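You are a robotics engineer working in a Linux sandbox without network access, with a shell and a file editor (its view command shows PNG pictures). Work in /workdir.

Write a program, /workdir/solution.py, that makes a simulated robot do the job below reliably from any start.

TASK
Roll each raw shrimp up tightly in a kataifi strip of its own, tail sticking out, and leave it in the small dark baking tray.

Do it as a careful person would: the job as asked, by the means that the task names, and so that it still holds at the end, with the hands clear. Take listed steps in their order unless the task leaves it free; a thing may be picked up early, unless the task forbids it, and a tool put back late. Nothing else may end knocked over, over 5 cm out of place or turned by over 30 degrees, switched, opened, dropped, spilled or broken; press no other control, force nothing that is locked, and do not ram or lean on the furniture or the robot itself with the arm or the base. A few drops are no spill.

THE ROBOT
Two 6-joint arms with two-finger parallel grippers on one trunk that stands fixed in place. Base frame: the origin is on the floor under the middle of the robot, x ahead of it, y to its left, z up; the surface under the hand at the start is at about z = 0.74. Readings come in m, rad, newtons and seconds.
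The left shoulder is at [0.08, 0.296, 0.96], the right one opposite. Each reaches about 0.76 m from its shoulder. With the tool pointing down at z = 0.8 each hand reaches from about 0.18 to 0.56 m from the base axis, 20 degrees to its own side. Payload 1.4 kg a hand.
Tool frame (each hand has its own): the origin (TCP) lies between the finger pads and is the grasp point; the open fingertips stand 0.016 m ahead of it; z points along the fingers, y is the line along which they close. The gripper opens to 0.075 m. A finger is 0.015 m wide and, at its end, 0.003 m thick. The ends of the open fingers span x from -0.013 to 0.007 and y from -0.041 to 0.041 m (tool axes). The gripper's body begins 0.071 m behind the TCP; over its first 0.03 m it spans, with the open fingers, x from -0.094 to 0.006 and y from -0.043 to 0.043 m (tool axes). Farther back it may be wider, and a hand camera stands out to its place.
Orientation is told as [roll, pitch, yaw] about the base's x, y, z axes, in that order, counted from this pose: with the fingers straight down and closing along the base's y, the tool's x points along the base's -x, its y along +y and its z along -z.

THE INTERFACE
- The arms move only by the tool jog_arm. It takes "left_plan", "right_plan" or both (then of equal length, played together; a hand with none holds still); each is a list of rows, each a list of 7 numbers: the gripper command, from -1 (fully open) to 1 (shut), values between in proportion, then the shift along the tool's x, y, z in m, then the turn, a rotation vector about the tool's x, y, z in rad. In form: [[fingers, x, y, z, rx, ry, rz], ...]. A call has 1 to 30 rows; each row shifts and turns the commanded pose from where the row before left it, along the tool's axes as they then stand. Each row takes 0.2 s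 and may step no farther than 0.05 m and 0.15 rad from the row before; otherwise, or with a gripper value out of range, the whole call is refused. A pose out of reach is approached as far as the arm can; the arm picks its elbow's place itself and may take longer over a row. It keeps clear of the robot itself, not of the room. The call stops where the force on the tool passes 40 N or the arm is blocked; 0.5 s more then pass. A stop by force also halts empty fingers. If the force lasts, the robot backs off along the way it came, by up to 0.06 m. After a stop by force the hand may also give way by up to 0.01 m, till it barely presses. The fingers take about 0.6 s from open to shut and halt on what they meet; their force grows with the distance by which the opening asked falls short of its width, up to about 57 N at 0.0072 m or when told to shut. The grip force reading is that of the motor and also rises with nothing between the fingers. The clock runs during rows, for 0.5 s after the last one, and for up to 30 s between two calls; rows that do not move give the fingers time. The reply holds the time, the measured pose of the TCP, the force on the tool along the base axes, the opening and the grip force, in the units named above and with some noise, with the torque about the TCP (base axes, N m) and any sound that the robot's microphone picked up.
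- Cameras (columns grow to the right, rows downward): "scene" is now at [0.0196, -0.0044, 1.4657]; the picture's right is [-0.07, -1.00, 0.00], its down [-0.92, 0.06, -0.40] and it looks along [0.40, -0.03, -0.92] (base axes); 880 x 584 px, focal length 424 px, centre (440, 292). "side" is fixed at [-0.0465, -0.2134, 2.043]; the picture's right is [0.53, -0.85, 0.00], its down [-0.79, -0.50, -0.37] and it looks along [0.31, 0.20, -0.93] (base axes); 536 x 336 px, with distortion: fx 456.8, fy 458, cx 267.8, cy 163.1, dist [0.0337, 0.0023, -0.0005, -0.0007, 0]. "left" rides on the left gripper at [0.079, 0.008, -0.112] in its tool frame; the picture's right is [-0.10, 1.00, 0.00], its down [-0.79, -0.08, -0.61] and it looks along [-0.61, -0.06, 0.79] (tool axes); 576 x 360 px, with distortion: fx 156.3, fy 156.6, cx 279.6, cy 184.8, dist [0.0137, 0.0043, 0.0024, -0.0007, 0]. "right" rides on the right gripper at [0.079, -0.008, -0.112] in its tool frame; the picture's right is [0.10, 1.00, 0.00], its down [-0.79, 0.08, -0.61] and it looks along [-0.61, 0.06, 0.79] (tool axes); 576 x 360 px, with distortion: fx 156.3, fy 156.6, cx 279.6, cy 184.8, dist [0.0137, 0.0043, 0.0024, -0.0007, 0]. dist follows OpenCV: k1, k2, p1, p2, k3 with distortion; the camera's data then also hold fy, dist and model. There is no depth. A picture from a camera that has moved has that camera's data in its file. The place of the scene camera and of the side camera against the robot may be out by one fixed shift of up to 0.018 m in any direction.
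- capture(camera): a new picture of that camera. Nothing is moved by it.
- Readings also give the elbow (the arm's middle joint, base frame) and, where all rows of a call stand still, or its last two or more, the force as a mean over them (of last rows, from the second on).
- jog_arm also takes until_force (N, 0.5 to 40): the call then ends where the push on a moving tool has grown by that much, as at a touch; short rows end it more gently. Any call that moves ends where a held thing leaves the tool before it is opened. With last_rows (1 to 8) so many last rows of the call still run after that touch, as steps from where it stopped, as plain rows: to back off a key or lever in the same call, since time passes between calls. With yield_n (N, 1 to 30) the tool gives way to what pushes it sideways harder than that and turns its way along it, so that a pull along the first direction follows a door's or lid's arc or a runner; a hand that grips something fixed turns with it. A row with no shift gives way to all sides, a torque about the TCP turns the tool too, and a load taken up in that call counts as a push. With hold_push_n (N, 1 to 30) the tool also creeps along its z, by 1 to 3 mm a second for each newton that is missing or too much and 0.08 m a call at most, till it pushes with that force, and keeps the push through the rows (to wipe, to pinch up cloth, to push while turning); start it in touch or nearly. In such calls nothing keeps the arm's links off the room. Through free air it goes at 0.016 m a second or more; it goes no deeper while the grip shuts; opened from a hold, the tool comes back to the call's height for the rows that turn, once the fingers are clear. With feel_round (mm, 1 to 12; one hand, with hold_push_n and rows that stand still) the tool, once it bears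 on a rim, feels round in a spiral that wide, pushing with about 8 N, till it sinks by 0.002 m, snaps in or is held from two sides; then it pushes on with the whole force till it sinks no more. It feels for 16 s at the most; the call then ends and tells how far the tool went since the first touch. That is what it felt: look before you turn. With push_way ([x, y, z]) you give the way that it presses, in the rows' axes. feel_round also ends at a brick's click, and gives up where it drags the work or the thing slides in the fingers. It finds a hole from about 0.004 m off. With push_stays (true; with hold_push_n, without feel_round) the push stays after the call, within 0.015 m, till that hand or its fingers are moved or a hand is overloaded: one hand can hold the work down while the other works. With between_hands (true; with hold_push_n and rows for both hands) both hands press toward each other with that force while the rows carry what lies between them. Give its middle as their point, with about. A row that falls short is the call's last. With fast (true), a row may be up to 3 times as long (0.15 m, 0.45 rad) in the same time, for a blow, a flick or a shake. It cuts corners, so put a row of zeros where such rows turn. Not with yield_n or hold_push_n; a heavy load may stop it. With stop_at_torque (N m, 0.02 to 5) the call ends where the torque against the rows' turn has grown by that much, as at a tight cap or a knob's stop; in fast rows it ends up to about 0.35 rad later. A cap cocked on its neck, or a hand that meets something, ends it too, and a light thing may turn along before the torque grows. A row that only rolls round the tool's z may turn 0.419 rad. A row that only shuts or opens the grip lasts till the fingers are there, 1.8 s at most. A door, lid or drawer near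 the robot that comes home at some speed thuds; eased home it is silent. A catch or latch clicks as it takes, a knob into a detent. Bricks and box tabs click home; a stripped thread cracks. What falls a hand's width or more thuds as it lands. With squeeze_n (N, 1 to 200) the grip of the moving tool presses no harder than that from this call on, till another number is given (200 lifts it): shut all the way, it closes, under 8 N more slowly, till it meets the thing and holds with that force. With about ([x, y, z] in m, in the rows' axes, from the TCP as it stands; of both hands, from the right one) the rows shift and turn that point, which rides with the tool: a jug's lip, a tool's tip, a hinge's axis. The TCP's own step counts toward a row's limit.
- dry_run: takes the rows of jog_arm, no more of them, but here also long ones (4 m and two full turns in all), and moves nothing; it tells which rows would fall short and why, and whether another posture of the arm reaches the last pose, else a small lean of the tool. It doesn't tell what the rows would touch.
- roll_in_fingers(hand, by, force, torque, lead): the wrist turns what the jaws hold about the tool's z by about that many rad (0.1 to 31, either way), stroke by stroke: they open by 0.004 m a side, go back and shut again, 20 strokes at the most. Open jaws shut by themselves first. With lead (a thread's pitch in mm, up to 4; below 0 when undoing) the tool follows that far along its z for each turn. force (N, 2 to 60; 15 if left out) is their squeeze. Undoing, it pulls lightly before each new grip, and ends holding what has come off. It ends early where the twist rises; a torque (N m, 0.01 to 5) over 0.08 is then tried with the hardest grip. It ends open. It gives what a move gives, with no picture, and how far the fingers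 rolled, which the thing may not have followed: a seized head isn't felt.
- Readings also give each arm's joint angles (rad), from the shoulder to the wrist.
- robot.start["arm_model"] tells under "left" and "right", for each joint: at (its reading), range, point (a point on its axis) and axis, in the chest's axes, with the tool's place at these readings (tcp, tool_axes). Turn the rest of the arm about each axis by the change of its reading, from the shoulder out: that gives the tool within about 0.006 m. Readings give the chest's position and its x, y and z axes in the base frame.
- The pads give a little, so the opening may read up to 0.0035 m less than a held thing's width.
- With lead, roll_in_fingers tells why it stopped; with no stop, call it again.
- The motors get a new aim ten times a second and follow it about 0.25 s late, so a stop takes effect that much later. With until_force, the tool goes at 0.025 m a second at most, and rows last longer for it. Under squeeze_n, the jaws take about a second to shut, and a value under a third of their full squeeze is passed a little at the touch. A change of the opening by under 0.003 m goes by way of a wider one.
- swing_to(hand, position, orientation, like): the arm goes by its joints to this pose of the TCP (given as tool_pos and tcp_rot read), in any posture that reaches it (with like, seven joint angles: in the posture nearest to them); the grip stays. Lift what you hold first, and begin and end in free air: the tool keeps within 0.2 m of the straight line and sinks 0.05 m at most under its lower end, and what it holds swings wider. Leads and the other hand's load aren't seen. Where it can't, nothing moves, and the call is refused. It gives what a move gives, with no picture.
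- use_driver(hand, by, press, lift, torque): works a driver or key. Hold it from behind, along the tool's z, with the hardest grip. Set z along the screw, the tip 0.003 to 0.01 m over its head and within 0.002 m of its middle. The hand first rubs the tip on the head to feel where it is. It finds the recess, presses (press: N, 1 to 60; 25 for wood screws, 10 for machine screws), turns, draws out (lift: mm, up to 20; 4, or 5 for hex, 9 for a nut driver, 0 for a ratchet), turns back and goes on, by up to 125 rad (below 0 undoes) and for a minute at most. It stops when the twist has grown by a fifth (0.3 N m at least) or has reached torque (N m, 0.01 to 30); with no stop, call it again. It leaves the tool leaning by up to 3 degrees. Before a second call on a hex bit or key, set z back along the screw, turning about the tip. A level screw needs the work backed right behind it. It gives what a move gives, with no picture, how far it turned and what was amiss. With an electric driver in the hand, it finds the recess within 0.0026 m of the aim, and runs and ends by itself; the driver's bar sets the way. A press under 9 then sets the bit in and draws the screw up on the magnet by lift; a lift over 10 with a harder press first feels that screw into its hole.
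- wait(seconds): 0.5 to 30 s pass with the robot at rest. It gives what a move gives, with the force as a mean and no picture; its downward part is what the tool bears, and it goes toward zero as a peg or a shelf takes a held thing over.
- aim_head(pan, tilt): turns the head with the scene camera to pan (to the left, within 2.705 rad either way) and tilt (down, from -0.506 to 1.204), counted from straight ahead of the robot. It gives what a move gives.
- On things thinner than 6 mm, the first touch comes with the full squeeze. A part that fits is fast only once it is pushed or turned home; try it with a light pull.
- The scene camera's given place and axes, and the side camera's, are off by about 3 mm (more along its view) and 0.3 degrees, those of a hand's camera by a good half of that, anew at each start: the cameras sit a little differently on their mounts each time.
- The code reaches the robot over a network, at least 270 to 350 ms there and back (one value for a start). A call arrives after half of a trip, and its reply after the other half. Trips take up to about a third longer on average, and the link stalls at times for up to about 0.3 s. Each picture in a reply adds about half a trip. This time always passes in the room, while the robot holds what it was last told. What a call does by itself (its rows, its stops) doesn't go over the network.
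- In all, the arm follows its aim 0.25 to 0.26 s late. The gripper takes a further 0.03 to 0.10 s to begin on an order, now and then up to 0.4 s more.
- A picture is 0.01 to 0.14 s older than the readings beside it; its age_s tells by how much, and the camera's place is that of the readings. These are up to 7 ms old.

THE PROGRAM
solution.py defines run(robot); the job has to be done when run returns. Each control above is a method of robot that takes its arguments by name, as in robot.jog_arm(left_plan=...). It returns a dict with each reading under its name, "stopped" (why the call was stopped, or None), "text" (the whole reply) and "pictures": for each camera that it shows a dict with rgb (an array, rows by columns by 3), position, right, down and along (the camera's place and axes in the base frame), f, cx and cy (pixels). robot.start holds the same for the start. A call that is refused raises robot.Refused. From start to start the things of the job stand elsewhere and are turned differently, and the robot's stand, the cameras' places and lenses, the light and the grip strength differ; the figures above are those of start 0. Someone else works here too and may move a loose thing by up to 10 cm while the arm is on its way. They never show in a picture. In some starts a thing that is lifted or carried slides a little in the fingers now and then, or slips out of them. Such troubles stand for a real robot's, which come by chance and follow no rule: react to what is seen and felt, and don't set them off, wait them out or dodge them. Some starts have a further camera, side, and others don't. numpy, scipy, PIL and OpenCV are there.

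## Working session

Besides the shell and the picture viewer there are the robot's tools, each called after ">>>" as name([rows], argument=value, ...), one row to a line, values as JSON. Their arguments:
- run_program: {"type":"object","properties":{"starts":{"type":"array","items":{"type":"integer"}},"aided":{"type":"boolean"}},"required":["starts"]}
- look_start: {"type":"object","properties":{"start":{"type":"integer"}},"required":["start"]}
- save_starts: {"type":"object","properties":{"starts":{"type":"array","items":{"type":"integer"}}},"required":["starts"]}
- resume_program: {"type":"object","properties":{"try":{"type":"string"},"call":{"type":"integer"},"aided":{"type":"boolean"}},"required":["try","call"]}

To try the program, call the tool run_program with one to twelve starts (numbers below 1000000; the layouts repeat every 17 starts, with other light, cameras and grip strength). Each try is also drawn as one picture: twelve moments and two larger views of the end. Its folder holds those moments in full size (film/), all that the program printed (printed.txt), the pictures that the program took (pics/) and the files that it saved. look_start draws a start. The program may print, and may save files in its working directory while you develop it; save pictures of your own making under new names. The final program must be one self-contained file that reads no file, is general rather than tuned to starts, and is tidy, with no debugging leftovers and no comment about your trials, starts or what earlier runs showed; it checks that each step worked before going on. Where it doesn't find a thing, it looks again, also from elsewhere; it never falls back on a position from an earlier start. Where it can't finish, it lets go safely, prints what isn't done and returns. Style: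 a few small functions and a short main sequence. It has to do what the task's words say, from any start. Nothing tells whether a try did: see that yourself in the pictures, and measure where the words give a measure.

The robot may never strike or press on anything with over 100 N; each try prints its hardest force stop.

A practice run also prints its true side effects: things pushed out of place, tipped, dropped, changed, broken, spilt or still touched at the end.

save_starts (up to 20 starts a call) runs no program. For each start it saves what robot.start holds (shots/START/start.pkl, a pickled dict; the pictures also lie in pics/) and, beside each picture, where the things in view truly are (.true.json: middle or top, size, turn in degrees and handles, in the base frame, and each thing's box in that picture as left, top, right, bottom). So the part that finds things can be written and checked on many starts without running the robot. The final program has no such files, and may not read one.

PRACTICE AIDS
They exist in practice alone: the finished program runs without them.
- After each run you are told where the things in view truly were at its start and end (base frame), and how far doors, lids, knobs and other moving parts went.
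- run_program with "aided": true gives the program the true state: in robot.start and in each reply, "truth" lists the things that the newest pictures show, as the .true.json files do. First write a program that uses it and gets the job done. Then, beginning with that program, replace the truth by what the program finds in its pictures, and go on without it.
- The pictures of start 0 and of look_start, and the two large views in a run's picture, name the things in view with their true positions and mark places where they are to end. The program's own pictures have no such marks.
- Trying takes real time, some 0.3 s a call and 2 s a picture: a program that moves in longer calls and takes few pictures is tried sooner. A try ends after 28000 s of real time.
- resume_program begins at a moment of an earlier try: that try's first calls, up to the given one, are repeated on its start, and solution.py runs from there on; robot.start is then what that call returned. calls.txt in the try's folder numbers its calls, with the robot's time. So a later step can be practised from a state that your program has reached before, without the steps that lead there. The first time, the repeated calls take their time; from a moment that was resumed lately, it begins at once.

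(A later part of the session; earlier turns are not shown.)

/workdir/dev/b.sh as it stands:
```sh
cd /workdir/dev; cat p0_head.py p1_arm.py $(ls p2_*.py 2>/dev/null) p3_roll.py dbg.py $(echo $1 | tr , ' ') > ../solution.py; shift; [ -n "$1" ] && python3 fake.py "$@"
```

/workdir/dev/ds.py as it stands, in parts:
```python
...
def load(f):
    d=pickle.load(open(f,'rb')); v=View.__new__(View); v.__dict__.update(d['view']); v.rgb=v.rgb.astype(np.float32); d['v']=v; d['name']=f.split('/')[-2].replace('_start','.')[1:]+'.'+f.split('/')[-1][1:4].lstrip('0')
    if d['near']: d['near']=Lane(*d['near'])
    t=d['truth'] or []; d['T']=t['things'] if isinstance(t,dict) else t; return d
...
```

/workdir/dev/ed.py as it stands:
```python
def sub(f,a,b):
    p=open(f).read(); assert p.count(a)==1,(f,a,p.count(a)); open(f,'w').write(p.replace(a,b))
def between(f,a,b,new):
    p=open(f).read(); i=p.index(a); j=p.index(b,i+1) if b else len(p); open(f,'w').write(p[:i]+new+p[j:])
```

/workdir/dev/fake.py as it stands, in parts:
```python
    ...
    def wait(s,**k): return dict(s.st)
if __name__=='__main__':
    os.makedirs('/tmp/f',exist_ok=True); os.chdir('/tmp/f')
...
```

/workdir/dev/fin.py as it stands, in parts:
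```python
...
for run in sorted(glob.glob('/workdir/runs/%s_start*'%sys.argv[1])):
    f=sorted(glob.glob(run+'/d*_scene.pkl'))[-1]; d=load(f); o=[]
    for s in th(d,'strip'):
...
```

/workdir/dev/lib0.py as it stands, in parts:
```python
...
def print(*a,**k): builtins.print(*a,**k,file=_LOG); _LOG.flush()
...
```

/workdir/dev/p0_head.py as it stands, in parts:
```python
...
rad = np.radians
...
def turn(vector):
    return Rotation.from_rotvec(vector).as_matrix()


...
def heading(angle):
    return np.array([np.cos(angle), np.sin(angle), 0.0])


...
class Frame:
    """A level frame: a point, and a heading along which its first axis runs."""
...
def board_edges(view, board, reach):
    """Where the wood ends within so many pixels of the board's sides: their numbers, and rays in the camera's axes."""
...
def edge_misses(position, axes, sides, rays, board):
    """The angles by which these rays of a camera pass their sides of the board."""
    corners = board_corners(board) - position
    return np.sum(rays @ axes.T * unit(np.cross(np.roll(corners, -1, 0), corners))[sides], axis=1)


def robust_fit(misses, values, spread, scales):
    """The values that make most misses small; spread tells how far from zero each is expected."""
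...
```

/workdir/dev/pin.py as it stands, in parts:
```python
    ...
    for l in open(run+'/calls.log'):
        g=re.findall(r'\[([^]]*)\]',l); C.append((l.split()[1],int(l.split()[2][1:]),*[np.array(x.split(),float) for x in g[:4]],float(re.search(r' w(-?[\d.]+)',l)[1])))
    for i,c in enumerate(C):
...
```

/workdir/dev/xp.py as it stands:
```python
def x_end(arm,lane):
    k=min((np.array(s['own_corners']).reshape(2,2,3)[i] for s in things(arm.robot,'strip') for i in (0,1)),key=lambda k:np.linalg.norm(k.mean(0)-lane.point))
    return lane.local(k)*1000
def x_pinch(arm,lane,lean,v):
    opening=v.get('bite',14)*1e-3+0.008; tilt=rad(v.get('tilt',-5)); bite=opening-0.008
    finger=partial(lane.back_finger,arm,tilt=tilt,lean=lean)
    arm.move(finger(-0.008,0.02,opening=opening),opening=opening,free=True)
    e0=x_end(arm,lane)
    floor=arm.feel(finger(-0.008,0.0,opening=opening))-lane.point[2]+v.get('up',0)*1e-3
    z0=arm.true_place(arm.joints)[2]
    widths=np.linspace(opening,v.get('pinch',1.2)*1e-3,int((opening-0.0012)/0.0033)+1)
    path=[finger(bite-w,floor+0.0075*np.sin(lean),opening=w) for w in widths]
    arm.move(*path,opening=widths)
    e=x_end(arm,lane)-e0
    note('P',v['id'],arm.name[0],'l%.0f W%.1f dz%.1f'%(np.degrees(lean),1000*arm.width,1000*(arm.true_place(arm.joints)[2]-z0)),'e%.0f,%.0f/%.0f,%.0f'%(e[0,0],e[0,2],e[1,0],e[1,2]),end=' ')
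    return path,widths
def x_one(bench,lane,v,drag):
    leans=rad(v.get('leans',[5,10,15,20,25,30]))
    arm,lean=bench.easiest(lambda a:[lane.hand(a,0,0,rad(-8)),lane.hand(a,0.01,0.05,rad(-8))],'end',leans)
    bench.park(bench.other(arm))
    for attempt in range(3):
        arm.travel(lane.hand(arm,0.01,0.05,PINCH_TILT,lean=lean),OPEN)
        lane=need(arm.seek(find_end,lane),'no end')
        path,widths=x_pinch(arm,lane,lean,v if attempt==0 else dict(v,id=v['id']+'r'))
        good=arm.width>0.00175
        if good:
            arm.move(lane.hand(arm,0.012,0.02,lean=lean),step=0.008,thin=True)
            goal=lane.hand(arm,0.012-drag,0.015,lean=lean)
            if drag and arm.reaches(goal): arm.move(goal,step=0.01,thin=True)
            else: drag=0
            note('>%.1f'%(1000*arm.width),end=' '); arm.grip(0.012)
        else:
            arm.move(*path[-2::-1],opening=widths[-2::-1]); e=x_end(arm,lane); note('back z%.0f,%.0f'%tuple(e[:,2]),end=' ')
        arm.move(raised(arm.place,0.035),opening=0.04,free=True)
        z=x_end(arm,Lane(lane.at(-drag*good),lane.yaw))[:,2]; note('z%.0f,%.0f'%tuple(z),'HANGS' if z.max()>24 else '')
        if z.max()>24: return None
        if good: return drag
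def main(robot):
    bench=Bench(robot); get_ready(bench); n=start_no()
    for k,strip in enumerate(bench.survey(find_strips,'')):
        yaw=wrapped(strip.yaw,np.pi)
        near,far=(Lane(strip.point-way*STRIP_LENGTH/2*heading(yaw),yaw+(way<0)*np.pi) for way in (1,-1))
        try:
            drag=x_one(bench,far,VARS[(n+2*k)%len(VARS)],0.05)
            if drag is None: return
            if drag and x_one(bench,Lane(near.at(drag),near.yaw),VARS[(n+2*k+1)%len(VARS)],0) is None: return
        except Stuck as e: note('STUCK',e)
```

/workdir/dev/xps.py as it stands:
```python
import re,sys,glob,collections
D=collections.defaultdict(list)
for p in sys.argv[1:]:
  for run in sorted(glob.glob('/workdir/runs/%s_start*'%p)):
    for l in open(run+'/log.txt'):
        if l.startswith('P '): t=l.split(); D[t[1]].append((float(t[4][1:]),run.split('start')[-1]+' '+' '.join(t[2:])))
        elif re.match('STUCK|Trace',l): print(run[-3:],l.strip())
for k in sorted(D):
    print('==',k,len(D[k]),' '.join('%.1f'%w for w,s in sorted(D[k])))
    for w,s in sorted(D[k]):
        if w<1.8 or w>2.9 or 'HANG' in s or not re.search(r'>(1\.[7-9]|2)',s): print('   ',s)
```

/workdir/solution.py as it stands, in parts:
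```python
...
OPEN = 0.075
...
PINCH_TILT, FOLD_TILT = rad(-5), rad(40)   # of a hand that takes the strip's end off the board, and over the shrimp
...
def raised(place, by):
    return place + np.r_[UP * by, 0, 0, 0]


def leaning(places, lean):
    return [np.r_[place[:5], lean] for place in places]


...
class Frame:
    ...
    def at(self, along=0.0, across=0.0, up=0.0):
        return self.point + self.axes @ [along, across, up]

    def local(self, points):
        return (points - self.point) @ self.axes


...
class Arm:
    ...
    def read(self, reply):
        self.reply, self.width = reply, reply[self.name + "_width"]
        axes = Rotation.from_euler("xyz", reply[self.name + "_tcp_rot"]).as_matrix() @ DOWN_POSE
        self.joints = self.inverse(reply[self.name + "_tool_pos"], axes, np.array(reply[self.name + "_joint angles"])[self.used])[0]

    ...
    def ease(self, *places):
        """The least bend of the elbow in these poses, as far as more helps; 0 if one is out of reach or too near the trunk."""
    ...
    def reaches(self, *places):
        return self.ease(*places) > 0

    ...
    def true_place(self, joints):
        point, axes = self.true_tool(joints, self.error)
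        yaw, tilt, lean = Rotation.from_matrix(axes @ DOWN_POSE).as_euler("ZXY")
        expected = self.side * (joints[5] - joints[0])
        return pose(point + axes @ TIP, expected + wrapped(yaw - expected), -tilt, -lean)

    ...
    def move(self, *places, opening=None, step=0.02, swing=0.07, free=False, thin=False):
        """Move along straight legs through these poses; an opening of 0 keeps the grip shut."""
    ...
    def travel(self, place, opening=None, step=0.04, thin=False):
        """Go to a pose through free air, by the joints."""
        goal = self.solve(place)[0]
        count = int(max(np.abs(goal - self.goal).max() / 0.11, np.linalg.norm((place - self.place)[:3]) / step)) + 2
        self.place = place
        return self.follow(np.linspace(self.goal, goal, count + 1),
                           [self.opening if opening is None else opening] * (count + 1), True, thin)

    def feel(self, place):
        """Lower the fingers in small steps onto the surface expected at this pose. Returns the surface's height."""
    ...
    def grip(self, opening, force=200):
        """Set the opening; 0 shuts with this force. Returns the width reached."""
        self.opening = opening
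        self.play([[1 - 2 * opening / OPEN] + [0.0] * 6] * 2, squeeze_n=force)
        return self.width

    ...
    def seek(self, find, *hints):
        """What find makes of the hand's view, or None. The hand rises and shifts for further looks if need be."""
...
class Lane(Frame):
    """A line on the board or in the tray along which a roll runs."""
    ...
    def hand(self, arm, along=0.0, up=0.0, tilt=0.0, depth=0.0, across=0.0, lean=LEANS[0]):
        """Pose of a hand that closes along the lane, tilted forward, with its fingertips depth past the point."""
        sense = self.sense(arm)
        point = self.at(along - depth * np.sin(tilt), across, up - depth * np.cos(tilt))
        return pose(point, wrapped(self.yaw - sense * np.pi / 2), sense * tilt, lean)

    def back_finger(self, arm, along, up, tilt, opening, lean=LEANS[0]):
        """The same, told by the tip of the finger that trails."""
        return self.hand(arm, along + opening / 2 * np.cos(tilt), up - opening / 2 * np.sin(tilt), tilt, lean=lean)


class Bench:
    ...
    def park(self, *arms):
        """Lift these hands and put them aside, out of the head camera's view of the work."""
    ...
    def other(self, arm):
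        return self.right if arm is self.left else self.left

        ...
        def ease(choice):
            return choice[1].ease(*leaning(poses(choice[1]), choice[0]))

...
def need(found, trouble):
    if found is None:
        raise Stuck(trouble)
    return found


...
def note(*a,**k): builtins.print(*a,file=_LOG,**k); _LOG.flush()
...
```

```bash
cd /workdir; python3 dev/xps.py 055
```

```text
118 STUCK end is out of reach
== t11 8 0.0 0.0 0.0 0.0 0.0 0.9 1.2 4.9
    119 r l10 W0.0 dz0.1 e6,0/1,0 back z1,2 z5,1
    123 r l5 W0.0 dz0.5 e0,0/-0,0 back z1,1 z1,1
    127 r l5 W0.0 dz0.3 e1,0/0,0 back z1,1 z1,1
    128 l l5 W0.0 dz-0.4 e4,2/4,0 back z3,1 z3,1
    129 l l5 W0.0 dz0.8 e9,14/5,4 back z15,0 z18,28 HANGS
    133 l l5 W0.9 dz0.1 e5,1/5,7 back z5,4 z2,2
    115 l l25 W1.2 dz0.4 e6,5/4,10 back z5,4 z5,4
    116 l l5 W4.9 dz2.5 e-5,7/-3,16 >2.0 z70,59 HANGS
== t11r 8 0.0 0.0 0.0 0.0 1.9 2.0 3.4 3.5
    123 r l5 W0.0 dz0.9 e0,0/0,0 back z1,1 z1,1
    123 r l5 W0.0 dz1.4 e0,0/2,1 back z6,1 z6,1
    127 r l5 W0.0 dz0.7 e0,0/0,0 back z1,1 z1,1
    127 r l5 W0.0 dz0.7 e0,0/0,0 back z1,1 z1,1
    115 l l25 W3.4 dz0.3 e-1,-2/-1,0 >3.4 z10,2
    133 l l5 W3.5 dz-0.0 e5,4/7,-1 >3.5 z6,5
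== t2 8 0.0 1.2 1.5 1.8 1.9 2.0 2.1 2.3
    132 l l25 W0.0 dz1.9 e1,0/-1,0 back z2,4 z2,4
    133 l l5 W1.2 dz2.1 e9,6/5,8 back z5,9 z5,6
    115 l l5 W1.5 dz1.5 e4,2/1,0 back z4,3 z3,2
    112 r l5 W1.8 dz1.7 e12,4/0,0 STOP right stopped in row 5 (right hand): the held thing left the tool; the commanded pose is now the []
    118 l l5 W2.1 dz3.1 e1,0/6,0 >2.1 z38,42 HANGS
    119 r l5 W2.3 dz1.8 e4,7/9,7 >2.3 z43,59 HANGS
== t2r 4 0.0 1.0 2.0 2.2
    132 l l25 W0.0 dz2.0 e0,-1/-1,-3 back z1,3 z1,3
    132 l l25 W1.0 dz1.9 e1,3/7,9 back z1,11 z1,14
    115 l l5 W2.2 dz1.4 e18,10/8,-1 >2.2 z62,40 HANGS
== t5 5 1.3 1.9 2.1 2.3 2.3
    112 r l5 W1.3 dz-0.5 e-0,0/1,0 back z-1,-1 z-1,-1
== t5r 2 0.0 0.2
    112 r l5 W0.0 dz-0.5 e0,0/0,0 back z-1,-1 z-1,-1
    112 r l5 W0.2 dz-0.9 e1,0/1,0 back z-1,-1 z-1,-1
== t8 6 1.4 1.6 1.7 1.9 2.1 2.9
    118 r l5 W1.4 dz1.2 e4,4/0,0 back z7,5 z7,5
    116 l l5 W1.6 dz0.9 e2,4/3,0 back z4,4 z4,4
    122 r l5 W1.7 dz1.3 e3,0/1,0 back z4,5 z5,5
== t8r 5 1.4 1.7 1.7 1.8 2.3
    122 r l5 W1.4 dz1.1 e1,1/2,3 back z6,9 z6,9
    116 l l5 W1.7 dz1.1 e6,5/6,-3 back z4,1 z5,1
    122 r l5 W1.7 dz1.7 e0,1/5,2 back z6,10 z6,10
```

```bash
cd /workdir; ls runs/055_start119 runs/055_start119/film | head -40 | tr '\n' ' '; ls runs/055_start119/pics | tail -4; for s in 115 116 118 119 129; do echo $s $(tail -1 runs/055_start$s/calls.txt | cut -c1-100) $(tail -1 runs/055_start$s/calls.log | cut -c1-60); done; grep -h "^P" runs/055_start*/log.txt | grep -v back | grep -v HANG | cut -c1-70 | sort
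```

```text
runs/055_start119: calls.log calls.txt d001_scene.pkl d002_scene.pkl d003_scene.pkl d004_end.pkl d005_end.pkl d006_end.pkl film film.png log.txt pics printed.txt solution.py  runs/055_start119/film: 00_0s.png 01_7s.png 02_28s.png 03_41s.png 04_54s.png 05_75s.png 06_79s.png 07_97s.png 08_108s.png 09_123s.png 10_147s.png 11_159s.png 103_right.json
103_right.png
105_right.json
105_right.png
115 112 179.3 s jog_arm 179.3 l n4 [281. 49.4 818. ] [-92. -0. 5.] q [ 47. 29.
116 153 258.3 s jog_arm 258.3 l n4 [245.2 13.9 816.5] [-86. 0. 5.] q [ 58. 26.
118 101 167.4 s jog_arm 167.4 l n4 [455.5 47.4 810.4] [-91. 0. 5.] q [ 35. 51.
119 97 158.8 s jog_arm 158.8 r n4 [271.6 -22.3 816.8] [89. -0. 5.] q [ 55. 26. 10
129 100 174.0 s jog_arm 174.0 l n4 [437.8 12. 796.2] [-86. 12. 5.] q [ 38. 64.
P t11r l l25 W3.4 dz0.3 e-1,-2/-1,0 >3.4 z10,2 
P t11r l l5 W1.9 dz-0.3 e10,10/1,3 >1.9 z15,4 
P t11r l l5 W3.5 dz-0.0 e5,4/7,-1 >3.5 z6,5 
P t11r r l10 W2.0 dz0.9 e1,-4/9,6 >2.0 z11,10 
P t2 r l5 W1.8 dz1.7 e12,4/0,0 STOP right stopped in row 5 (right hand
P t2 r l5 W1.9 dz2.0 e12,4/-0,0 >1.9 z6,1 
P t2 r l5 W2.0 dz2.9 e1,5/-3,0 >2.0 z2,1 
P t2r l l5 W2.0 dz1.3 e0,-4/9,7 >2.0 z1,10 
P t5 r l5 W1.9 dz0.6 e4,0/12,9 >1.9 z6,11 
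P t5 r l5 W2.1 dz2.1 e7,5/5,9 >1.8 z7,8 
P t5 r l5 W2.3 dz0.6 e7,3/7,10 >2.3 z15,14 
P t5 r l5 W2.3 dz1.7 e2,0/2,4 >2.0 z7,7 
P t8 l l20 W1.9 dz1.2 e1,7/6,1 >1.9 z16,8 
P t8 r l5 W2.1 dz-0.8 e5,7/8,6 >1.8 z9,9 
P t8 r l5 W2.9 dz-0.6 e8,0/9,1 >2.6 z11,4 
P t8r l l5 W1.8 dz0.7 e4,4/0,6 >1.8 z12,4 
P t8r r l5 W2.3 dz0.6 e0,1/3,4 >2.1 z9,8 
```

```bash
cd /workdir/dev; cat > tilt.py <<'EOF'
from ds import *
import re
from multiprocessing import Pool
cv2.setNumThreads(1)
def fit(view,board):
    p0,a0=view.position.copy(),view.axes.copy(); x=np.zeros(6)
    for reach in (10,5,3):
        sides,rays=board_edges(view,board,reach)
        f=lambda x: edge_misses(p0+x[:3],turn(x[3:])@a0,sides,rays,board)
        x=robust_fit(f,x,np.repeat([0.006,0.04],3),np.geomspace(reach/150,reach/600,4)); view.position,view.axes=p0+x[:3],turn(x[3:])@a0
    ok=np.abs(f(x))<0.012
    return x,np.bincount(sides[ok],minlength=4)
def one(run):
    C=[]
    for l in open(run+'/calls.log'):
        g=re.findall(r'\[([^]]*)\]',l); C.append((l.split()[1],int(l.split()[2][1:]),*[np.array(x.split(),float) for x in g[:4]],float(re.search(r' w(-?[\d.]+)',l)[1]),float(l.split()[0])))
    P=[(C[i-1][7],c[6],c[0],C[i-1][3],c[2][2]-C[i-1][2][2]) for i,c in enumerate(C) if i>3 and c[1]>=8 and c[6]<7 and 21<C[i-1][6]<23 and C[i-1][1]<=3]
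    D=[(f,pickle.load(open(f,'rb'))) for f in sorted(glob.glob(run+'/d*_scene.pkl')+glob.glob(run+'/d*_end.pkl'))]; out=[]
    for t,W,arm,ang,dz in P:
        b=[d for f,d in D if 'scene' in f and d['t']<t and d['found']][-1]; f=[f for f,d in D if f.endswith('end.pkl') and d['t']<t][-1]
        d=load(f); x,n=fit(d['v'],Frame(*b['found'])); lane=d['near']
        out.append((W,d['name'],arm,-abs(ang[1]),np.degrees(x[3:]@lane.axes[:,1]),ang[2],np.degrees(x[3:]@heading(rad(ang[0])+np.pi/2)),dz,n))
    return out
if __name__=='__main__':
    R=sum(Pool(4).map(one,sum((sorted(glob.glob('/workdir/runs/%s_start*'%p)) for p in sys.argv[1:]),[])),[]); pickle.dump(R,open('/tmp/tilt.pkl','wb'))
    E=np.array([[r[4],r[6]] for r in R]); print(len(R),E.mean(0),E.std(0))
    for arm in 'lr': print(arm,np.array([[r[4],r[6]] for r in R if r[2]==arm]).mean(0))
    R.sort(key=lambda r:r[3]+r[4]); print(' '.join('%.1f:%.1f%s'%(r[3]+r[4],r[0],'L' if r[5]>12 else '') for r in R))
    print(np.mean([r[8] for r in R],0), np.corrcoef([r[3]+r[4] for r in R],[r[7] for r in R])[0,1].round(2))
EOF
python3 tilt.py 052 053 054 055
```

```text
122 [-0.2  0.1] [0.2 0.2]
l [-0.2  0.2]
r [-0.2  0.1]
-11.6:3.4L -11.6:1.2L -11.6:4.9 -11.5:0.0 -11.5:0.0 -11.4:1.9 -11.4:0.0 -11.4:2.0 -11.4:0.9 -11.3:0.0 -11.3:0.0 -11.2:0.0 -11.2:3.5 -11.2:0.0 -11.0:0.0 -11.0:0.0 -8.4:1.7 -8.4:1.8 -8.3:1.6 -8.2:2.9 -8.1:1.7 -8.1:1.9L -8.0:1.4 -8.0:2.1 -8.0:1.7 -8.0:2.3 -7.8:1.4 -6.0:1.6L -5.7:1.7L -5.7:1.8L -5.7:1.8L -5.7:1.9L -5.6:2.0 -5.6:2.1 -5.5:2.3 -5.5:2.3 -5.4:1.3 -5.4:1.1L -5.4:2.0 -5.4:2.0 -5.4:0.5L -5.4:1.5 -5.4:2.3 -5.4:2.2 -5.4:1.9L -5.4:2.4 -5.4:1.4 -5.4:2.1 -5.3:2.0 -5.3:2.2 -5.3:1.7 -5.3:0.0 -5.3:2.5L -5.3:0.2 -5.3:2.9L -5.3:2.0L -5.3:0.7L -5.3:2.7 -5.3:2.2 -5.3:2.6 -5.3:2.2 -5.3:2.5 -5.2:1.9 -5.2:3.1 -5.2:2.1L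 -5.2:2.2 -5.2:2.0 -5.2:2.7L -5.2:1.9 -5.2:2.3 -5.2:3.0 -5.1:1.9 -5.1:2.2 -5.1:1.7 -5.1:2.2 -5.1:2.0 -5.1:1.5 -5.1:2.3 -5.1:1.5 -5.1:4.8 -5.1:1.6 -5.1:2.5 -5.1:2.2 -5.0:2.2 -5.0:2.3 -5.0:1.9 -5.0:1.8 -5.0:2.2 -5.0:1.8 -5.0:1.9 -5.0:2.4 -5.0:3.1 -4.9:2.0 -4.9:2.0 -4.9:1.0 -4.9:1.6 -4.9:1.9 -4.9:2.2 -4.9:2.2 -4.9:2.1 -4.9:3.4 -4.8:2.5 -4.8:2.2 -4.8:2.0 -4.8:2.9 -4.8:1.9 -4.8:2.9 -4.7:5.3 -4.7:1.6 -3.8:1.8 -2.4:2.1 -2.4:1.9 -2.4:0.0L -2.4:1.8 -2.4:1.0L -2.3:0.0L -2.3:2.0 -2.3:2.3 -2.2:1.2 -1.9:2.0 -1.7:1.5 -1.7:2.2
[17.2 43.8 26.  31. ] 0.58
```

```bash
cd /workdir/dev; cat > /tmp/e3.py <<'EOF'
import sys; sys.path.insert(0,'/workdir/dev')
from ed import *
X='xp.py'
between(X,"def x_pinch","def main",'''def x_pinch(arm,lane,lean,v):
    bite=v.get('bite',14)*1e-3; opening=bite+v.get('gap',8)*1e-3
    def tilt(w): return rad(v['tilt']) if 'tilt' in v else max(-np.arcsin(min(1,v['dh']*1e-3/(min(w,bite)+0.003))),rad(v.get('most',-12)))
    def finger(along,up,w): return lane.back_finger(arm,along,up,tilt(w),w,lean)
    arm.move(finger(bite-opening,0.02,opening),opening=opening,free=True)
    e0=x_end(arm,lane)
    floor=arm.feel(finger(bite-opening,0.0,opening))-lane.point[2]+v.get('up',0)*1e-3
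    z0=arm.true_place(arm.joints)[2]
    widths=np.linspace(opening,v.get('pinch',1.2)*1e-3,int((opening-0.0012)/0.0032)+1)
    path=[finger(bite-w,floor+0.0075*np.sin(lean),w) for w in widths]
    arm.move(*path,opening=widths)
    e=x_end(arm,lane)-e0
    note('P',v['id'],arm.name[0],'l%.0f W%.1f dz%.1f'%(np.degrees(lean),1000*arm.width,1000*(arm.true_place(arm.joints)[2]-z0)),'e%.0f,%.0f/%.0f,%.0f'%(e[0,0],e[0,2],e[1,0],e[1,2]),end=' ')
    return path,widths
def x_free(arm,lane,lean):
    def front(up,w): return lane.back_finger(arm,0.025,up,rad(20),-w,lean)
    arm.move(front(0.02,0.02),opening=0.02,free=True)
    floor=arm.feel(raised(front(0,0.02),-0.01*np.sin(rad(20))))-lane.point[2]+0.0075*np.sin(lean)-0.002
    ws=np.linspace(0.02,0.06,8); arm.move(*[front(floor,w) for w in ws],opening=ws)
    arm.move(raised(arm.place,0.035),free=True)
def x_one(bench,lane,v,drag):
    leans=rad(v.get('leans',[0,5,10,15,20,25,30]))
    def poses(a): return [lane.hand(a,0,0,rad(-5))]
    ok=[(l,a) for l in leans for a in sorted((bench.left,bench.right),key=lambda a:-a.side*lane.point[1]) if a.ease(*leaning(poses(a),l))>rad(40)]
    if not ok: return 0
    lean,arm=ok[0]
    bench.park(bench.other(arm))
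    for attempt in range(2):
        arm.travel(lane.hand(arm,0.01,0.05,PINCH_TILT,lean=lean),OPEN)
        lane=need(arm.seek(find_end,lane),'no end')
        path,widths=x_pinch(arm,lane,lean,v if attempt==0 else dict(v,id=v['id']+'r'))
        good=arm.width>0.00175; at=lane
        if good:
            arm.move(lane.hand(arm,0.022,0.025,lean=lean),step=0.008,thin=True)
            goal=lane.hand(arm,0.022-drag,0.025,lean=lean)
            if drag and arm.reaches(goal): arm.move(goal,step=0.01,thin=True); at=Lane(lane.at(-drag),lane.yaw)
            else: drag=0
            note('>%.1f'%(1000*arm.width),end=' '); arm.grip(0.012)
        else:
            arm.move(*path[-2::-1],opening=widths[-2::-1]); note('back',end=' ')
        arm.move(raised(arm.place,0.03),opening=0.04,free=True)
        k=x_end(arm,at); z=k[:,2]; note('z%.0f,%.0f'%tuple(z),end=' ')
        if z.max()>24:
            note('HANGS%+.0f'%(k[:,0].mean()-1000*at.local(arm.place[:3])[0]),end=' '); x_free(arm,at,lean); z=x_end(arm,at)[:,2]
            note('STILL' if z.max()>24 else 'freed',end=' ')
        note('')
        if z.max()>24: return None
        if good: return drag
    return 0
''')
sub(X,"0.05)\n            if drag is None","0.055)\n            if drag is None")
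EOF
python3 /tmp/e3.py; cat > v4.py <<'EOF'
VARS=[dict(id='b14',tilt=-5),dict(id='b20',bite=20,dh=1.5),dict(id='b26',bite=26,dh=1.5),dict(id='b20d1',bite=20,dh=1.0)]
EOF
sed -i "s/if w<1.8 or w>2.9 or 'HANG' in s or not re.search(r'>(1\\\\.\[7-9\]|2)',s): //" xps.py; tail -2 xps.py; sh b.sh xp.py,v4.py; python3 -c "import ast;ast.parse(open('/workdir/solution.py').read())"
```

```text
    for w,s in sorted(D[k]):
        print('   ',s)
```

>>> run_program(starts=[112,115,116,118,119,122,123,127,128,129,133,136], aided=true)

```text
start 112: the program ran to its end; ended at 197 s after 116 calls; force stops 0; side effects: none; picture: runs/056_start112/film.png
truly, at the start (base frame, m): small dark baking tray top [0.39, -0.335, 0.744], turned -90.0 degrees; buttered kataifi strip middle [0.318, 0.009, 0.763], its own corners [[0.201, 0.02, 0.761], [0.204, -0.02, 0.761], [0.434, -0.001, 0.763], [0.432, 0.035, 0.763]], 100% lying open; buttered kataifi strip middle [0.326, -0.121, 0.763], its own corners [[0.21, -0.11, 0.761], [0.214, -0.147, 0.761], [0.441, -0.132, 0.763], [0.441, -0.093, 0.763]], 100% lying open; straightened raw shrimp middle [0.255, 0.18, 0.75], turned -62.0 degrees; straightened raw shrimp middle [0.569, 0.24, 0.75], turned -107.0 degrees; blue shrimp dish middle [0.39, 0.22, 0.746], turned -90.0 degrees; pastry board middle [0.353, -0.054, 0.751], turned -86.0 degrees; small dark baking tray middle [0.39, -0.335, 0.747], turned -90.0 degrees; recipe leaflet middle [0.617, -0.04, 0.873], turned -91.0 degrees
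truly, at the end (base frame, m): small dark baking tray top [0.39, -0.335, 0.744], turned -90.0 degrees; buttered kataifi strip middle [0.369, 0.016, 0.764], its own corners [[0.254, 0.024, 0.769], [0.267, -0.012, 0.763], [0.481, 0.01, 0.765], [0.476, 0.039, 0.764]], 100% lying open; buttered kataifi strip middle [0.365, -0.115, 0.764], its own corners [[0.256, -0.105, 0.763], [0.259, -0.137, 0.767], [0.471, -0.126, 0.771], [0.479, -0.09, 0.768]], 100% lying open; straightened raw shrimp middle [0.255, 0.18, 0.75], turned -62.0 degrees; straightened raw shrimp middle [0.569, 0.24, 0.75], turned -107.0 degrees; pastry board middle [0.353, -0.054, 0.751], turned -86.0 degrees; blue shrimp dish middle [0.39, 0.22, 0.746], turned -90.0 degrees; small dark baking tray middle [0.39, -0.335, 0.747], turned -90.0 degrees; recipe leaflet middle [0.617, -0.04, 0.873], turned -91.0 degrees; sealed dough carton middle [0.65, -0.428, 0.765], turned -94.0 degrees

start 115: the program ran to its end; ended at 124 s after 76 calls; force stops 0; side effects: kw strip is still touched; picture: runs/056_start115/film.png
truly, at the start (base frame, m): small dark baking tray top [0.39, -0.185, 0.744], turned -90.0 degrees; buttered kataifi strip middle [0.36, 0.178, 0.763], its own corners [[0.245, 0.201, 0.761], [0.244, 0.161, 0.761], [0.475, 0.157, 0.763], [0.476, 0.192, 0.763]], 100% lying open; buttered kataifi strip middle [0.355, 0.048, 0.763], its own corners [[0.24, 0.071, 0.761], [0.241, 0.034, 0.761], [0.468, 0.025, 0.763], [0.472, 0.064, 0.763]], 100% lying open; straightened raw shrimp middle [0.335, 0.368, 0.756], turned -42.0 degrees; straightened raw shrimp middle [0.426, 0.38, 0.755], turned -85.0 degrees; pastry board middle [0.388, 0.112, 0.751], turned -92.0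 degrees; blue shrimp dish middle [0.392, 0.376, 0.746], turned -81.0 degrees; small dark baking tray middle [0.39, -0.185, 0.747], turned -90.0 degrees; recipe leaflet middle [0.65, 0.107, 0.873], turned -88.0 degrees
truly, at the end (base frame, m): small dark baking tray top [0.39, -0.185, 0.744], turned -90.0 degrees; buttered kataifi strip middle [0.36, 0.178, 0.763], its own corners [[0.245, 0.201, 0.761], [0.244, 0.161, 0.761], [0.475, 0.157, 0.763], [0.476, 0.192, 0.763]], 100% lying open; buttered kataifi strip middle [0.371, 0.047, 0.77], its own corners [[0.262, 0.072, 0.763], [0.262, 0.034, 0.763], [0.455, 0.022, 0.794], [0.454, 0.055, 0.808]], 95% lying open; straightened raw shrimp middle [0.335, 0.368, 0.756], turned -42.0 degrees; straightened raw shrimp middle [0.426, 0.38, 0.755], turned -85.0 degrees; pastry board middle [0.389, 0.112, 0.751], turned -92.0 degrees; recipe leaflet middle [0.65, 0.107, 0.873], turned -88.0 degrees; small dark baking tray middle [0.39, -0.185, 0.747], turned -90.0 degrees; blue shrimp dish middle [0.392, 0.376, 0.746], turned -81.0 degrees; sealed dough carton middle [0.65, -0.278, 0.765], turned -94.0 degrees

start 116: the program ran to its end; ended at 209 s after 118 calls; force stops 0; side effects: none; picture: runs/056_start116/film.png
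truly, at the start (base frame, m): small dark baking tray top [0.39, -0.335, 0.744], turned -90.0 degrees; buttered kataifi strip middle [0.327, 0.032, 0.763], its own corners [[0.211, 0.043, 0.761], [0.213, 0.003, 0.761], [0.443, 0.023, 0.763], [0.441, 0.059, 0.763]], 100% lying open; buttered kataifi strip middle [0.336, -0.097, 0.763], its own corners [[0.219, -0.087, 0.761], [0.224, -0.124, 0.761], [0.451, -0.108, 0.763], [0.45, -0.069, 0.763]], 100% lying open; straightened raw shrimp middle [0.348, 0.24, 0.756], turned -36.0 degrees; straightened raw shrimp middle [0.47, 0.279, 0.755], turned 113.0 degrees; pastry board middle [0.362, -0.03, 0.751], turned -86.0 degrees; blue shrimp dish middle [0.416, 0.266, 0.746], turned -117.0 degrees; small dark baking tray middle [0.39, -0.335, 0.747], turned -90.0 degrees; recipe leaflet middle [0.653, 0.016, 0.873], turned -88.0 degrees
truly, at the end (base frame, m): small dark baking tray top [0.39, -0.335, 0.744], turned -90.0 degrees; buttered kataifi strip middle [0.379, 0.036, 0.764], its own corners [[0.269, 0.043, 0.773], [0.278, 0.005, 0.763], [0.485, 0.028, 0.768], [0.484, 0.061, 0.763]], 100% lying open; buttered kataifi strip middle [0.376, -0.09, 0.764], its own corners [[0.266, -0.082, 0.766], [0.276, -0.117, 0.763], [0.486, -0.095, 0.768], [0.484, -0.059, 0.763]], 100% lying open; straightened raw shrimp middle [0.348, 0.24, 0.756], turned -36.0 degrees; straightened raw shrimp middle [0.47, 0.279, 0.755], turned 113.0 degrees; pastry board middle [0.362, -0.03, 0.751], turned -86.0 degrees; small dark baking tray middle [0.39, -0.335, 0.747], turned -90.0 degrees; blue shrimp dish middle [0.416, 0.266, 0.746], turned -117.0 degrees; recipe leaflet middle [0.653, 0.016, 0.873], turned -88.0 degrees; sealed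 dough carton middle [0.65, -0.428, 0.765], turned -94.0 degrees

start 118: the program ran to its end; ended at 197 s after 117 calls; force stops 0; side effects: none; picture: runs/056_start118/film.png
truly, at the start (base frame, m): small dark baking tray top [0.34, -0.285, 0.744], turned -90.0 degrees; buttered kataifi strip middle [0.296, 0.056, 0.763], its own corners [[0.181, 0.077, 0.761], [0.18, 0.037, 0.761], [0.411, 0.038, 0.763], [0.412, 0.073, 0.763]], 100% lying open; buttered kataifi strip middle [0.294, -0.073, 0.763], its own corners [[0.179, -0.053, 0.761], [0.18, -0.09, 0.761], [0.408, -0.094, 0.763], [0.41, -0.055, 0.763]], 100% lying open; straightened raw shrimp middle [0.239, 0.249, 0.755], turned 101.0 degrees; straightened raw shrimp middle [0.442, 0.348, 0.75], turned -69.0 degrees; pastry board middle [0.326, -0.009, 0.751], turned -91.0 degrees; blue shrimp dish middle [0.245, 0.277, 0.746], turned -83.0 degrees; recipe leaflet middle [0.6, 0.058, 0.873], turned -89.0 degrees; small dark baking tray middle [0.34, -0.285, 0.747], turned -90.0 degrees
truly, at the end (base frame, m): small dark baking tray top [0.34, -0.285, 0.744], turned -90.0 degrees; buttered kataifi strip middle [0.335, 0.06, 0.764], its own corners [[0.226, 0.077, 0.765], [0.23, 0.041, 0.763], [0.446, 0.044, 0.773], [0.446, 0.08, 0.772]], 100% lying open; buttered kataifi strip middle [0.345, -0.074, 0.764], its own corners [[0.236, -0.054, 0.766], [0.233, -0.089, 0.77], [0.447, -0.094, 0.767], [0.452, -0.057, 0.763]], 100% lying open; straightened raw shrimp middle [0.239, 0.249, 0.755], turned 101.0 degrees; straightened raw shrimp middle [0.442, 0.348, 0.75], turned -69.0 degrees; pastry board middle [0.326, -0.009, 0.751], turned -91.0 degrees; blue shrimp dish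 middle [0.245, 0.277, 0.746], turned -83.0 degrees; recipe leaflet middle [0.6, 0.058, 0.873], turned -89.0 degrees; small dark baking tray middle [0.34, -0.285, 0.747], turned -90.0 degrees

start 119: the program ran to its end; ended at 220 s after 133 calls; force stops 0; side effects: none; picture: runs/056_start119/film.png
truly, at the start (base frame, m): small dark baking tray top [0.34, -0.235, 0.744], turned -90.0 degrees; buttered kataifi strip middle [0.333, 0.093, 0.763], its own corners [[0.218, 0.114, 0.761], [0.218, 0.074, 0.761], [0.449, 0.074, 0.763], [0.449, 0.11, 0.763]], 100% lying open; buttered kataifi strip middle [0.331, -0.037, 0.763], its own corners [[0.216, -0.017, 0.761], [0.217, -0.054, 0.761], [0.445, -0.058, 0.763], [0.448, -0.019, 0.763]], 100% lying open; straightened raw shrimp middle [0.297, 0.328, 0.755], turned -34.0 degrees; straightened raw shrimp middle [0.473, 0.328, 0.75], turned -76.0 degrees; blue shrimp dish middle [0.289, 0.304, 0.746], turned -83.0 degrees; pastry board middle [0.363, 0.027, 0.751], turned -91.0 degrees; small dark baking tray middle [0.34, -0.235, 0.747], turned -90.0 degrees; recipe leaflet middle [0.612, 0.05, 0.873], turned -89.0 degrees
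truly, at the end (base frame, m): small dark baking tray top [0.34, -0.235, 0.744], turned -90.0 degrees; buttered kataifi strip middle [0.383, 0.092, 0.764], its own corners [[0.278, 0.114, 0.77], [0.28, 0.074, 0.763], [0.484, 0.072, 0.763], [0.485, 0.108, 0.77]], 100% lying open; buttered kataifi strip middle [0.376, -0.038, 0.764], its own corners [[0.268, -0.016, 0.77], [0.269, -0.053, 0.773], [0.48, -0.059, 0.765], [0.481, -0.024, 0.763]], 100% lying open; straightened raw shrimp middle [0.297, 0.328, 0.755], turned -34.0 degrees; straightened raw shrimp middle [0.473, 0.328, 0.75], turned -76.0 degrees; pastry board middle [0.363, 0.027, 0.751], turned -91.0 degrees; blue shrimp dish middle [0.289, 0.304, 0.746], turned -83.0 degrees; small dark baking tray middle [0.34, -0.235, 0.747], turned -90.0 degrees; recipe leaflet middle [0.612, 0.05, 0.873], turned -89.0 degrees; sealed dough carton middle [0.6, -0.328, 0.765], turned -94.0 degrees

start 122: the program ran to its end; ended at 132 s after 79 calls; force stops 0; side effects: kw strip is still touched; picture: runs/056_start122/film.png
truly, at the start (base frame, m): small dark baking tray top [0.39, -0.235, 0.744], turned -90.0 degrees; buttered kataifi strip middle [0.331, 0.101, 0.763], its own corners [[0.218, 0.131, 0.761], [0.214, 0.091, 0.761], [0.445, 0.074, 0.763], [0.448, 0.109, 0.763]], 100% lying open; buttered kataifi strip middle [0.319, -0.028, 0.763], its own corners [[0.206, 0.001, 0.761], [0.204, -0.036, 0.761], [0.431, -0.057, 0.763], [0.437, -0.018, 0.763]], 100% lying open; straightened raw shrimp middle [0.261, 0.316, 0.755], turned 139.0 degrees; straightened raw shrimp middle [0.376, 0.314, 0.755], turned 96.0 degrees; blue shrimp dish middle [0.304, 0.334, 0.746], turned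 -88.0 degrees; pastry board middle [0.356, 0.033, 0.751], turned -95.0 degrees; small dark baking tray middle [0.39, -0.235, 0.747], turned -90.0 degrees; recipe leaflet middle [0.666, 0.046, 0.873], turned -91.0 degrees
truly, at the end (base frame, m): small dark baking tray top [0.39, -0.235, 0.744], turned -90.0 degrees; buttered kataifi strip middle [0.331, 0.101, 0.763], its own corners [[0.218, 0.131, 0.761], [0.214, 0.091, 0.761], [0.445, 0.074, 0.763], [0.448, 0.109, 0.763]], 100% lying open; buttered kataifi strip middle [0.374, -0.03, 0.774], its own corners [[0.261, -0.002, 0.763], [0.261, -0.039, 0.763], [0.471, -0.05, 0.807], [0.468, -0.013, 0.801]], 94% lying open; straightened raw shrimp middle [0.261, 0.316, 0.755], turned 139.0 degrees; straightened raw shrimp middle [0.376, 0.314, 0.755], turned 96.0 degrees; pastry board middle [0.356, 0.033, 0.751], turned -95.0 degrees; recipe leaflet middle [0.666, 0.046, 0.873], turned -91.0 degrees; small dark baking tray middle [0.39, -0.235, 0.747], turned -90.0 degrees; blue shrimp dish middle [0.304, 0.334, 0.746], turned -88.0 degrees; sealed dough carton middle [0.65, -0.328, 0.765], turned -94.0 degrees

start 123: the program ran to its end; ended at 235 s after 137 calls; force stops 0; side effects: none; picture: runs/056_start123/film.png
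truly, at the start (base frame, m): small dark baking tray top [0.39, -0.285, 0.744], turned -90.0 degrees; buttered kataifi strip middle [0.345, 0.072, 0.763], its own corners [[0.231, 0.097, 0.761], [0.229, 0.057, 0.761], [0.459, 0.049, 0.763], [0.461, 0.085, 0.763]], 100% lying open; buttered kataifi strip middle [0.338, -0.058, 0.763], its own corners [[0.224, -0.033, 0.761], [0.224, -0.071, 0.761], [0.451, -0.082, 0.763], [0.455, -0.043, 0.763]], 100% lying open; straightened raw shrimp middle [0.513, 0.231, 0.75], turned 90.0 degrees; straightened raw shrimp middle [0.391, 0.283, 0.755], turned -66.0 degrees; pastry board middle [0.372, 0.005, 0.751], turned -93.0 degrees; small dark baking tray middle [0.39, -0.285, 0.747], turned -90.0 degrees; blue shrimp dish middle [0.383, 0.312, 0.746], turned -96.0 degrees; recipe leaflet middle [0.655, 0.033, 0.873], turned -91.0 degrees
truly, at the end (base frame, m): small dark baking tray top [0.39, -0.285, 0.744], turned -90.0 degrees; buttered kataifi strip middle [0.39, 0.075, 0.765], its own corners [[0.294, 0.099, 0.767], [0.295, 0.061, 0.763], [0.501, 0.053, 0.772], [0.494, 0.088, 0.763]], 100% lying open; buttered kataifi strip middle [0.365, -0.063, 0.764], its own corners [[0.26, -0.042, 0.773], [0.254, -0.072, 0.763], [0.471, -0.083, 0.764], [0.476, -0.046, 0.763]], 100% lying open; straightened raw shrimp middle [0.513, 0.231, 0.75], turned 90.0 degrees; straightened raw shrimp middle [0.391, 0.283, 0.755], turned -66.0 degrees; pastry board middle [0.373, 0.005, 0.751], turned -93.0 degrees; blue shrimp dish middle [0.383, 0.312, 0.746], turned -96.0 degrees; small dark baking tray middle [0.39, -0.285, 0.747], turned -90.0 degrees; recipe leaflet middle [0.655, 0.033, 0.873], turned -91.0 degrees; sealed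 dough carton middle [0.65, -0.378, 0.765], turned -94.0 degrees

start 127: the program ran to its end; ended at 196 s after 114 calls; force stops 0; side effects: none; picture: runs/056_start127/film.png
truly, at the start (base frame, m): small dark baking tray top [0.39, -0.335, 0.744], turned -90.0 degrees; buttered kataifi strip middle [0.368, -0.009, 0.763], its own corners [[0.252, 0.006, 0.761], [0.253, -0.034, 0.761], [0.484, -0.023, 0.763], [0.483, 0.013, 0.763]], 100% lying open; buttered kataifi strip middle [0.372, -0.139, 0.763], its own corners [[0.256, -0.125, 0.761], [0.259, -0.162, 0.761], [0.487, -0.154, 0.763], [0.487, -0.115, 0.763]], 100% lying open; straightened raw shrimp middle [0.335, 0.216, 0.755], turned 37.0 degrees; straightened raw shrimp middle [0.461, 0.174, 0.75], turned -122.0 degrees; pastry board middle [0.401, -0.073, 0.751], turned -88.0 degrees; blue shrimp dish middle [0.314, 0.199, 0.746], turned -84.0 degrees; small dark baking tray middle [0.39, -0.335, 0.747], turned -90.0 degrees; recipe leaflet middle [0.656, -0.032, 0.873], turned -88.0 degrees
truly, at the end (base frame, m): small dark baking tray top [0.39, -0.335, 0.744], turned -90.0 degrees; buttered kataifi strip middle [0.412, -0.008, 0.764], its own corners [[0.307, 0.009, 0.769], [0.305, -0.028, 0.763], [0.521, -0.023, 0.769], [0.521, 0.011, 0.763]], 100% lying open; buttered kataifi strip middle [0.416, -0.138, 0.764], its own corners [[0.301, -0.125, 0.768], [0.305, -0.161, 0.77], [0.524, -0.153, 0.768], [0.52, -0.115, 0.763]], 100% lying open; straightened raw shrimp middle [0.335, 0.216, 0.755], turned 37.0 degrees; straightened raw shrimp middle [0.461, 0.174, 0.75], turned -122.0 degrees; pastry board middle [0.401, -0.073, 0.751], turned -88.0 degrees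; blue shrimp dish middle [0.314, 0.199, 0.746], turned -84.0 degrees; recipe leaflet middle [0.656, -0.032, 0.873], turned -88.0 degrees; small dark baking tray middle [0.39, -0.335, 0.747], turned -90.0 degrees

start 128: the program ran to its end; ended at 193 s after 119 calls; force stops 0; side effects: none; picture: runs/056_start128/film.png
truly, at the start (base frame, m): small dark baking tray top [0.39, -0.335, 0.744], turned -90.0 degrees; buttered kataifi strip middle [0.373, -0.002, 0.763], its own corners [[0.257, 0.017, 0.761], [0.257, -0.024, 0.761], [0.488, -0.018, 0.763], [0.488, 0.018, 0.763]], 100% lying open; buttered kataifi strip middle [0.374, -0.132, 0.763], its own corners [[0.258, -0.114, 0.761], [0.26, -0.151, 0.761], [0.487, -0.149, 0.763], [0.489, -0.11, 0.763]], 100% lying open; straightened raw shrimp middle [0.265, 0.213, 0.75], turned 89.0 degrees; straightened raw shrimp middle [0.537, 0.231, 0.75], turned 84.0 degrees; blue shrimp dish middle [0.39, 0.22, 0.746], turned -90.0 degrees; pastry board middle [0.404, -0.067, 0.751], turned -90.0 degrees; small dark baking tray middle [0.39, -0.335, 0.747], turned -90.0 degrees; recipe leaflet middle [0.656, -0.063, 0.873], turned -91.0 degrees; sealed dough carton middle [0.65, -0.428, 0.765], turned -94.0 degrees
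truly, at the end (base frame, m): small dark baking tray top [0.39, -0.335, 0.744], turned -90.0 degrees; buttered kataifi strip middle [0.416, 0.0, 0.764], its own corners [[0.301, 0.015, 0.768], [0.309, -0.019, 0.769], [0.527, -0.015, 0.768], [0.521, 0.019, 0.768]], 100% lying open; buttered kataifi strip middle [0.414, -0.131, 0.764], its own corners [[0.304, -0.113, 0.766], [0.301, -0.148, 0.766], [0.519, -0.149, 0.767], [0.526, -0.113, 0.763]], 100% lying open; straightened raw shrimp middle [0.265, 0.213, 0.75], turned 89.0 degrees; straightened raw shrimp middle [0.537, 0.231, 0.75], turned 84.0 degrees; pastry board middle [0.404, -0.067, 0.751], turned -90.0 degrees; blue shrimp dish middle [0.39, 0.22, 0.746], turned -90.0 degrees; small dark baking tray middle [0.39, -0.335, 0.747], turned -90.0 degrees; recipe leaflet middle [0.656, -0.063, 0.873], turned -91.0 degrees; sealed dough carton middle [0.65, -0.428, 0.765], turned -94.0 degrees

start 129: the program ran to its end; ended at 197 s after 113 calls; force stops 0; side effects: kw strip is still touched; picture: runs/056_start129/film.png
truly, at the start (base frame, m): small dark baking tray top [0.39, -0.335, 0.744], turned -90.0 degrees; buttered kataifi strip middle [0.318, 0.009, 0.763], its own corners [[0.201, 0.02, 0.761], [0.204, -0.02, 0.761], [0.434, -0.001, 0.763], [0.432, 0.035, 0.763]], 100% lying open; buttered kataifi strip middle [0.326, -0.121, 0.763], its own corners [[0.21, -0.11, 0.761], [0.214, -0.147, 0.761], [0.441, -0.132, 0.763], [0.441, -0.093, 0.763]], 100% lying open; straightened raw shrimp middle [0.255, 0.18, 0.75], turned -62.0 degrees; straightened raw shrimp middle [0.569, 0.24, 0.75], turned -107.0 degrees; pastry board middle [0.353, -0.054, 0.751], turned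 -86.0 degrees; blue shrimp dish middle [0.39, 0.22, 0.746], turned -90.0 degrees; small dark baking tray middle [0.39, -0.335, 0.747], turned -90.0 degrees; recipe leaflet middle [0.617, -0.04, 0.873], turned -91.0 degrees
truly, at the end (base frame, m): small dark baking tray top [0.39, -0.335, 0.744], turned -90.0 degrees; buttered kataifi strip middle [0.368, 0.017, 0.771], its own corners [[0.251, 0.027, 0.763], [0.254, -0.013, 0.763], [0.483, 0.007, 0.791], [0.459, 0.024, 0.81]], 100% lying open; buttered kataifi strip middle [0.372, -0.118, 0.764], its own corners [[0.264, -0.106, 0.763], [0.272, -0.143, 0.763], [0.483, -0.13, 0.77], [0.479, -0.094, 0.763]], 100% lying open; straightened raw shrimp middle [0.255, 0.18, 0.75], turned -62.0 degrees; straightened raw shrimp middle [0.569, 0.24, 0.75], turned -107.0 degrees; recipe leaflet middle [0.617, -0.04, 0.873], turned -91.0 degrees; pastry board middle [0.353, -0.054, 0.751], turned -86.0 degrees; blue shrimp dish middle [0.39, 0.22, 0.746], turned -90.0 degrees; small dark baking tray middle [0.39, -0.335, 0.747], turned -90.0 degrees; sealed dough carton middle [0.65, -0.428, 0.765], turned -94.0 degrees

start 133: the program ran to its end; ended at 198 s after 116 calls; force stops 0; side effects: none; picture: runs/056_start133/film.png
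truly, at the start (base frame, m): small dark baking tray top [0.39, -0.335, 0.744], turned -90.0 degrees; buttered kataifi strip middle [0.327, 0.032, 0.763], its own corners [[0.211, 0.043, 0.761], [0.213, 0.003, 0.761], [0.443, 0.023, 0.763], [0.441, 0.059, 0.763]], 100% lying open; buttered kataifi strip middle [0.336, -0.097, 0.763], its own corners [[0.219, -0.087, 0.761], [0.224, -0.124, 0.761], [0.451, -0.108, 0.763], [0.45, -0.069, 0.763]], 100% lying open; straightened raw shrimp middle [0.348, 0.24, 0.756], turned -36.0 degrees; straightened raw shrimp middle [0.47, 0.279, 0.755], turned 113.0 degrees; blue shrimp dish middle [0.416, 0.266, 0.746], turned -117.0 degrees; pastry board middle [0.362, -0.03, 0.751], turned -86.0 degrees; small dark baking tray middle [0.39, -0.335, 0.747], turned -90.0 degrees; recipe leaflet middle [0.653, 0.016, 0.873], turned -88.0 degrees
truly, at the end (base frame, m): small dark baking tray top [0.39, -0.335, 0.744], turned -90.0 degrees; buttered kataifi strip middle [0.375, 0.038, 0.764], its own corners [[0.266, 0.049, 0.769], [0.264, 0.011, 0.763], [0.485, 0.027, 0.768], [0.475, 0.062, 0.763]], 100% lying open; buttered kataifi strip middle [0.38, -0.095, 0.764], its own corners [[0.273, -0.082, 0.763], [0.279, -0.119, 0.763], [0.49, -0.106, 0.766], [0.484, -0.072, 0.763]], 100% lying open; straightened raw shrimp middle [0.348, 0.24, 0.756], turned -36.0 degrees; straightened raw shrimp middle [0.47, 0.279, 0.755], turned 113.0 degrees; pastry board middle [0.362, -0.03, 0.751], turned -86.0 degrees; small dark baking tray middle [0.39, -0.335, 0.747], turned -90.0 degrees; blue shrimp dish middle [0.416, 0.266, 0.746], turned -117.0 degrees; recipe leaflet middle [0.653, 0.016, 0.873], turned -88.0 degrees; sealed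 dough carton middle [0.65, -0.428, 0.765], turned -94.0 degrees

start 136: the program ran to its end; ended at 218 s after 131 calls; force stops 0; side effects: none; picture: runs/056_start136/film.png
truly, at the start (base frame, m): small dark baking tray top [0.34, -0.235, 0.744], turned -90.0 degrees; buttered kataifi strip middle [0.333, 0.093, 0.763], its own corners [[0.219, 0.114, 0.761], [0.218, 0.074, 0.761], [0.449, 0.074, 0.763], [0.449, 0.109, 0.763]], 100% lying open; buttered kataifi strip middle [0.331, -0.037, 0.763], its own corners [[0.216, -0.017, 0.761], [0.217, -0.054, 0.761], [0.445, -0.058, 0.763], [0.448, -0.019, 0.763]], 100% lying open; straightened raw shrimp middle [0.297, 0.328, 0.755], turned -34.0 degrees; straightened raw shrimp middle [0.473, 0.328, 0.75], turned -76.0 degrees; blue shrimp dish middle [0.289, 0.304, 0.746], turned -83.0 degrees; pastry board middle [0.363, 0.027, 0.751], turned -91.0 degrees; small dark baking tray middle [0.34, -0.235, 0.747], turned -90.0 degrees; recipe leaflet middle [0.612, 0.05, 0.873], turned -89.0 degrees
truly, at the end (base frame, m): small dark baking tray top [0.34, -0.235, 0.744], turned -90.0 degrees; buttered kataifi strip middle [0.383, 0.093, 0.764], its own corners [[0.269, 0.114, 0.77], [0.279, 0.077, 0.763], [0.488, 0.074, 0.767], [0.485, 0.11, 0.763]], 100% lying open; buttered kataifi strip middle [0.368, -0.036, 0.764], its own corners [[0.258, -0.017, 0.765], [0.255, -0.052, 0.77], [0.473, -0.053, 0.773], [0.474, -0.02, 0.765]], 100% lying open; straightened raw shrimp middle [0.297, 0.328, 0.755], turned -34.0 degrees; straightened raw shrimp middle [0.473, 0.328, 0.75], turned -76.0 degrees; pastry board middle [0.363, 0.027, 0.751], turned -91.0 degrees; blue shrimp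 dish middle [0.289, 0.304, 0.746], turned -83.0 degrees; small dark baking tray middle [0.34, -0.235, 0.747], turned -90.0 degrees; recipe leaflet middle [0.612, 0.05, 0.873], turned -89.0 degrees; sealed dough carton middle [0.6, -0.328, 0.765], turned -94.0 degrees
```

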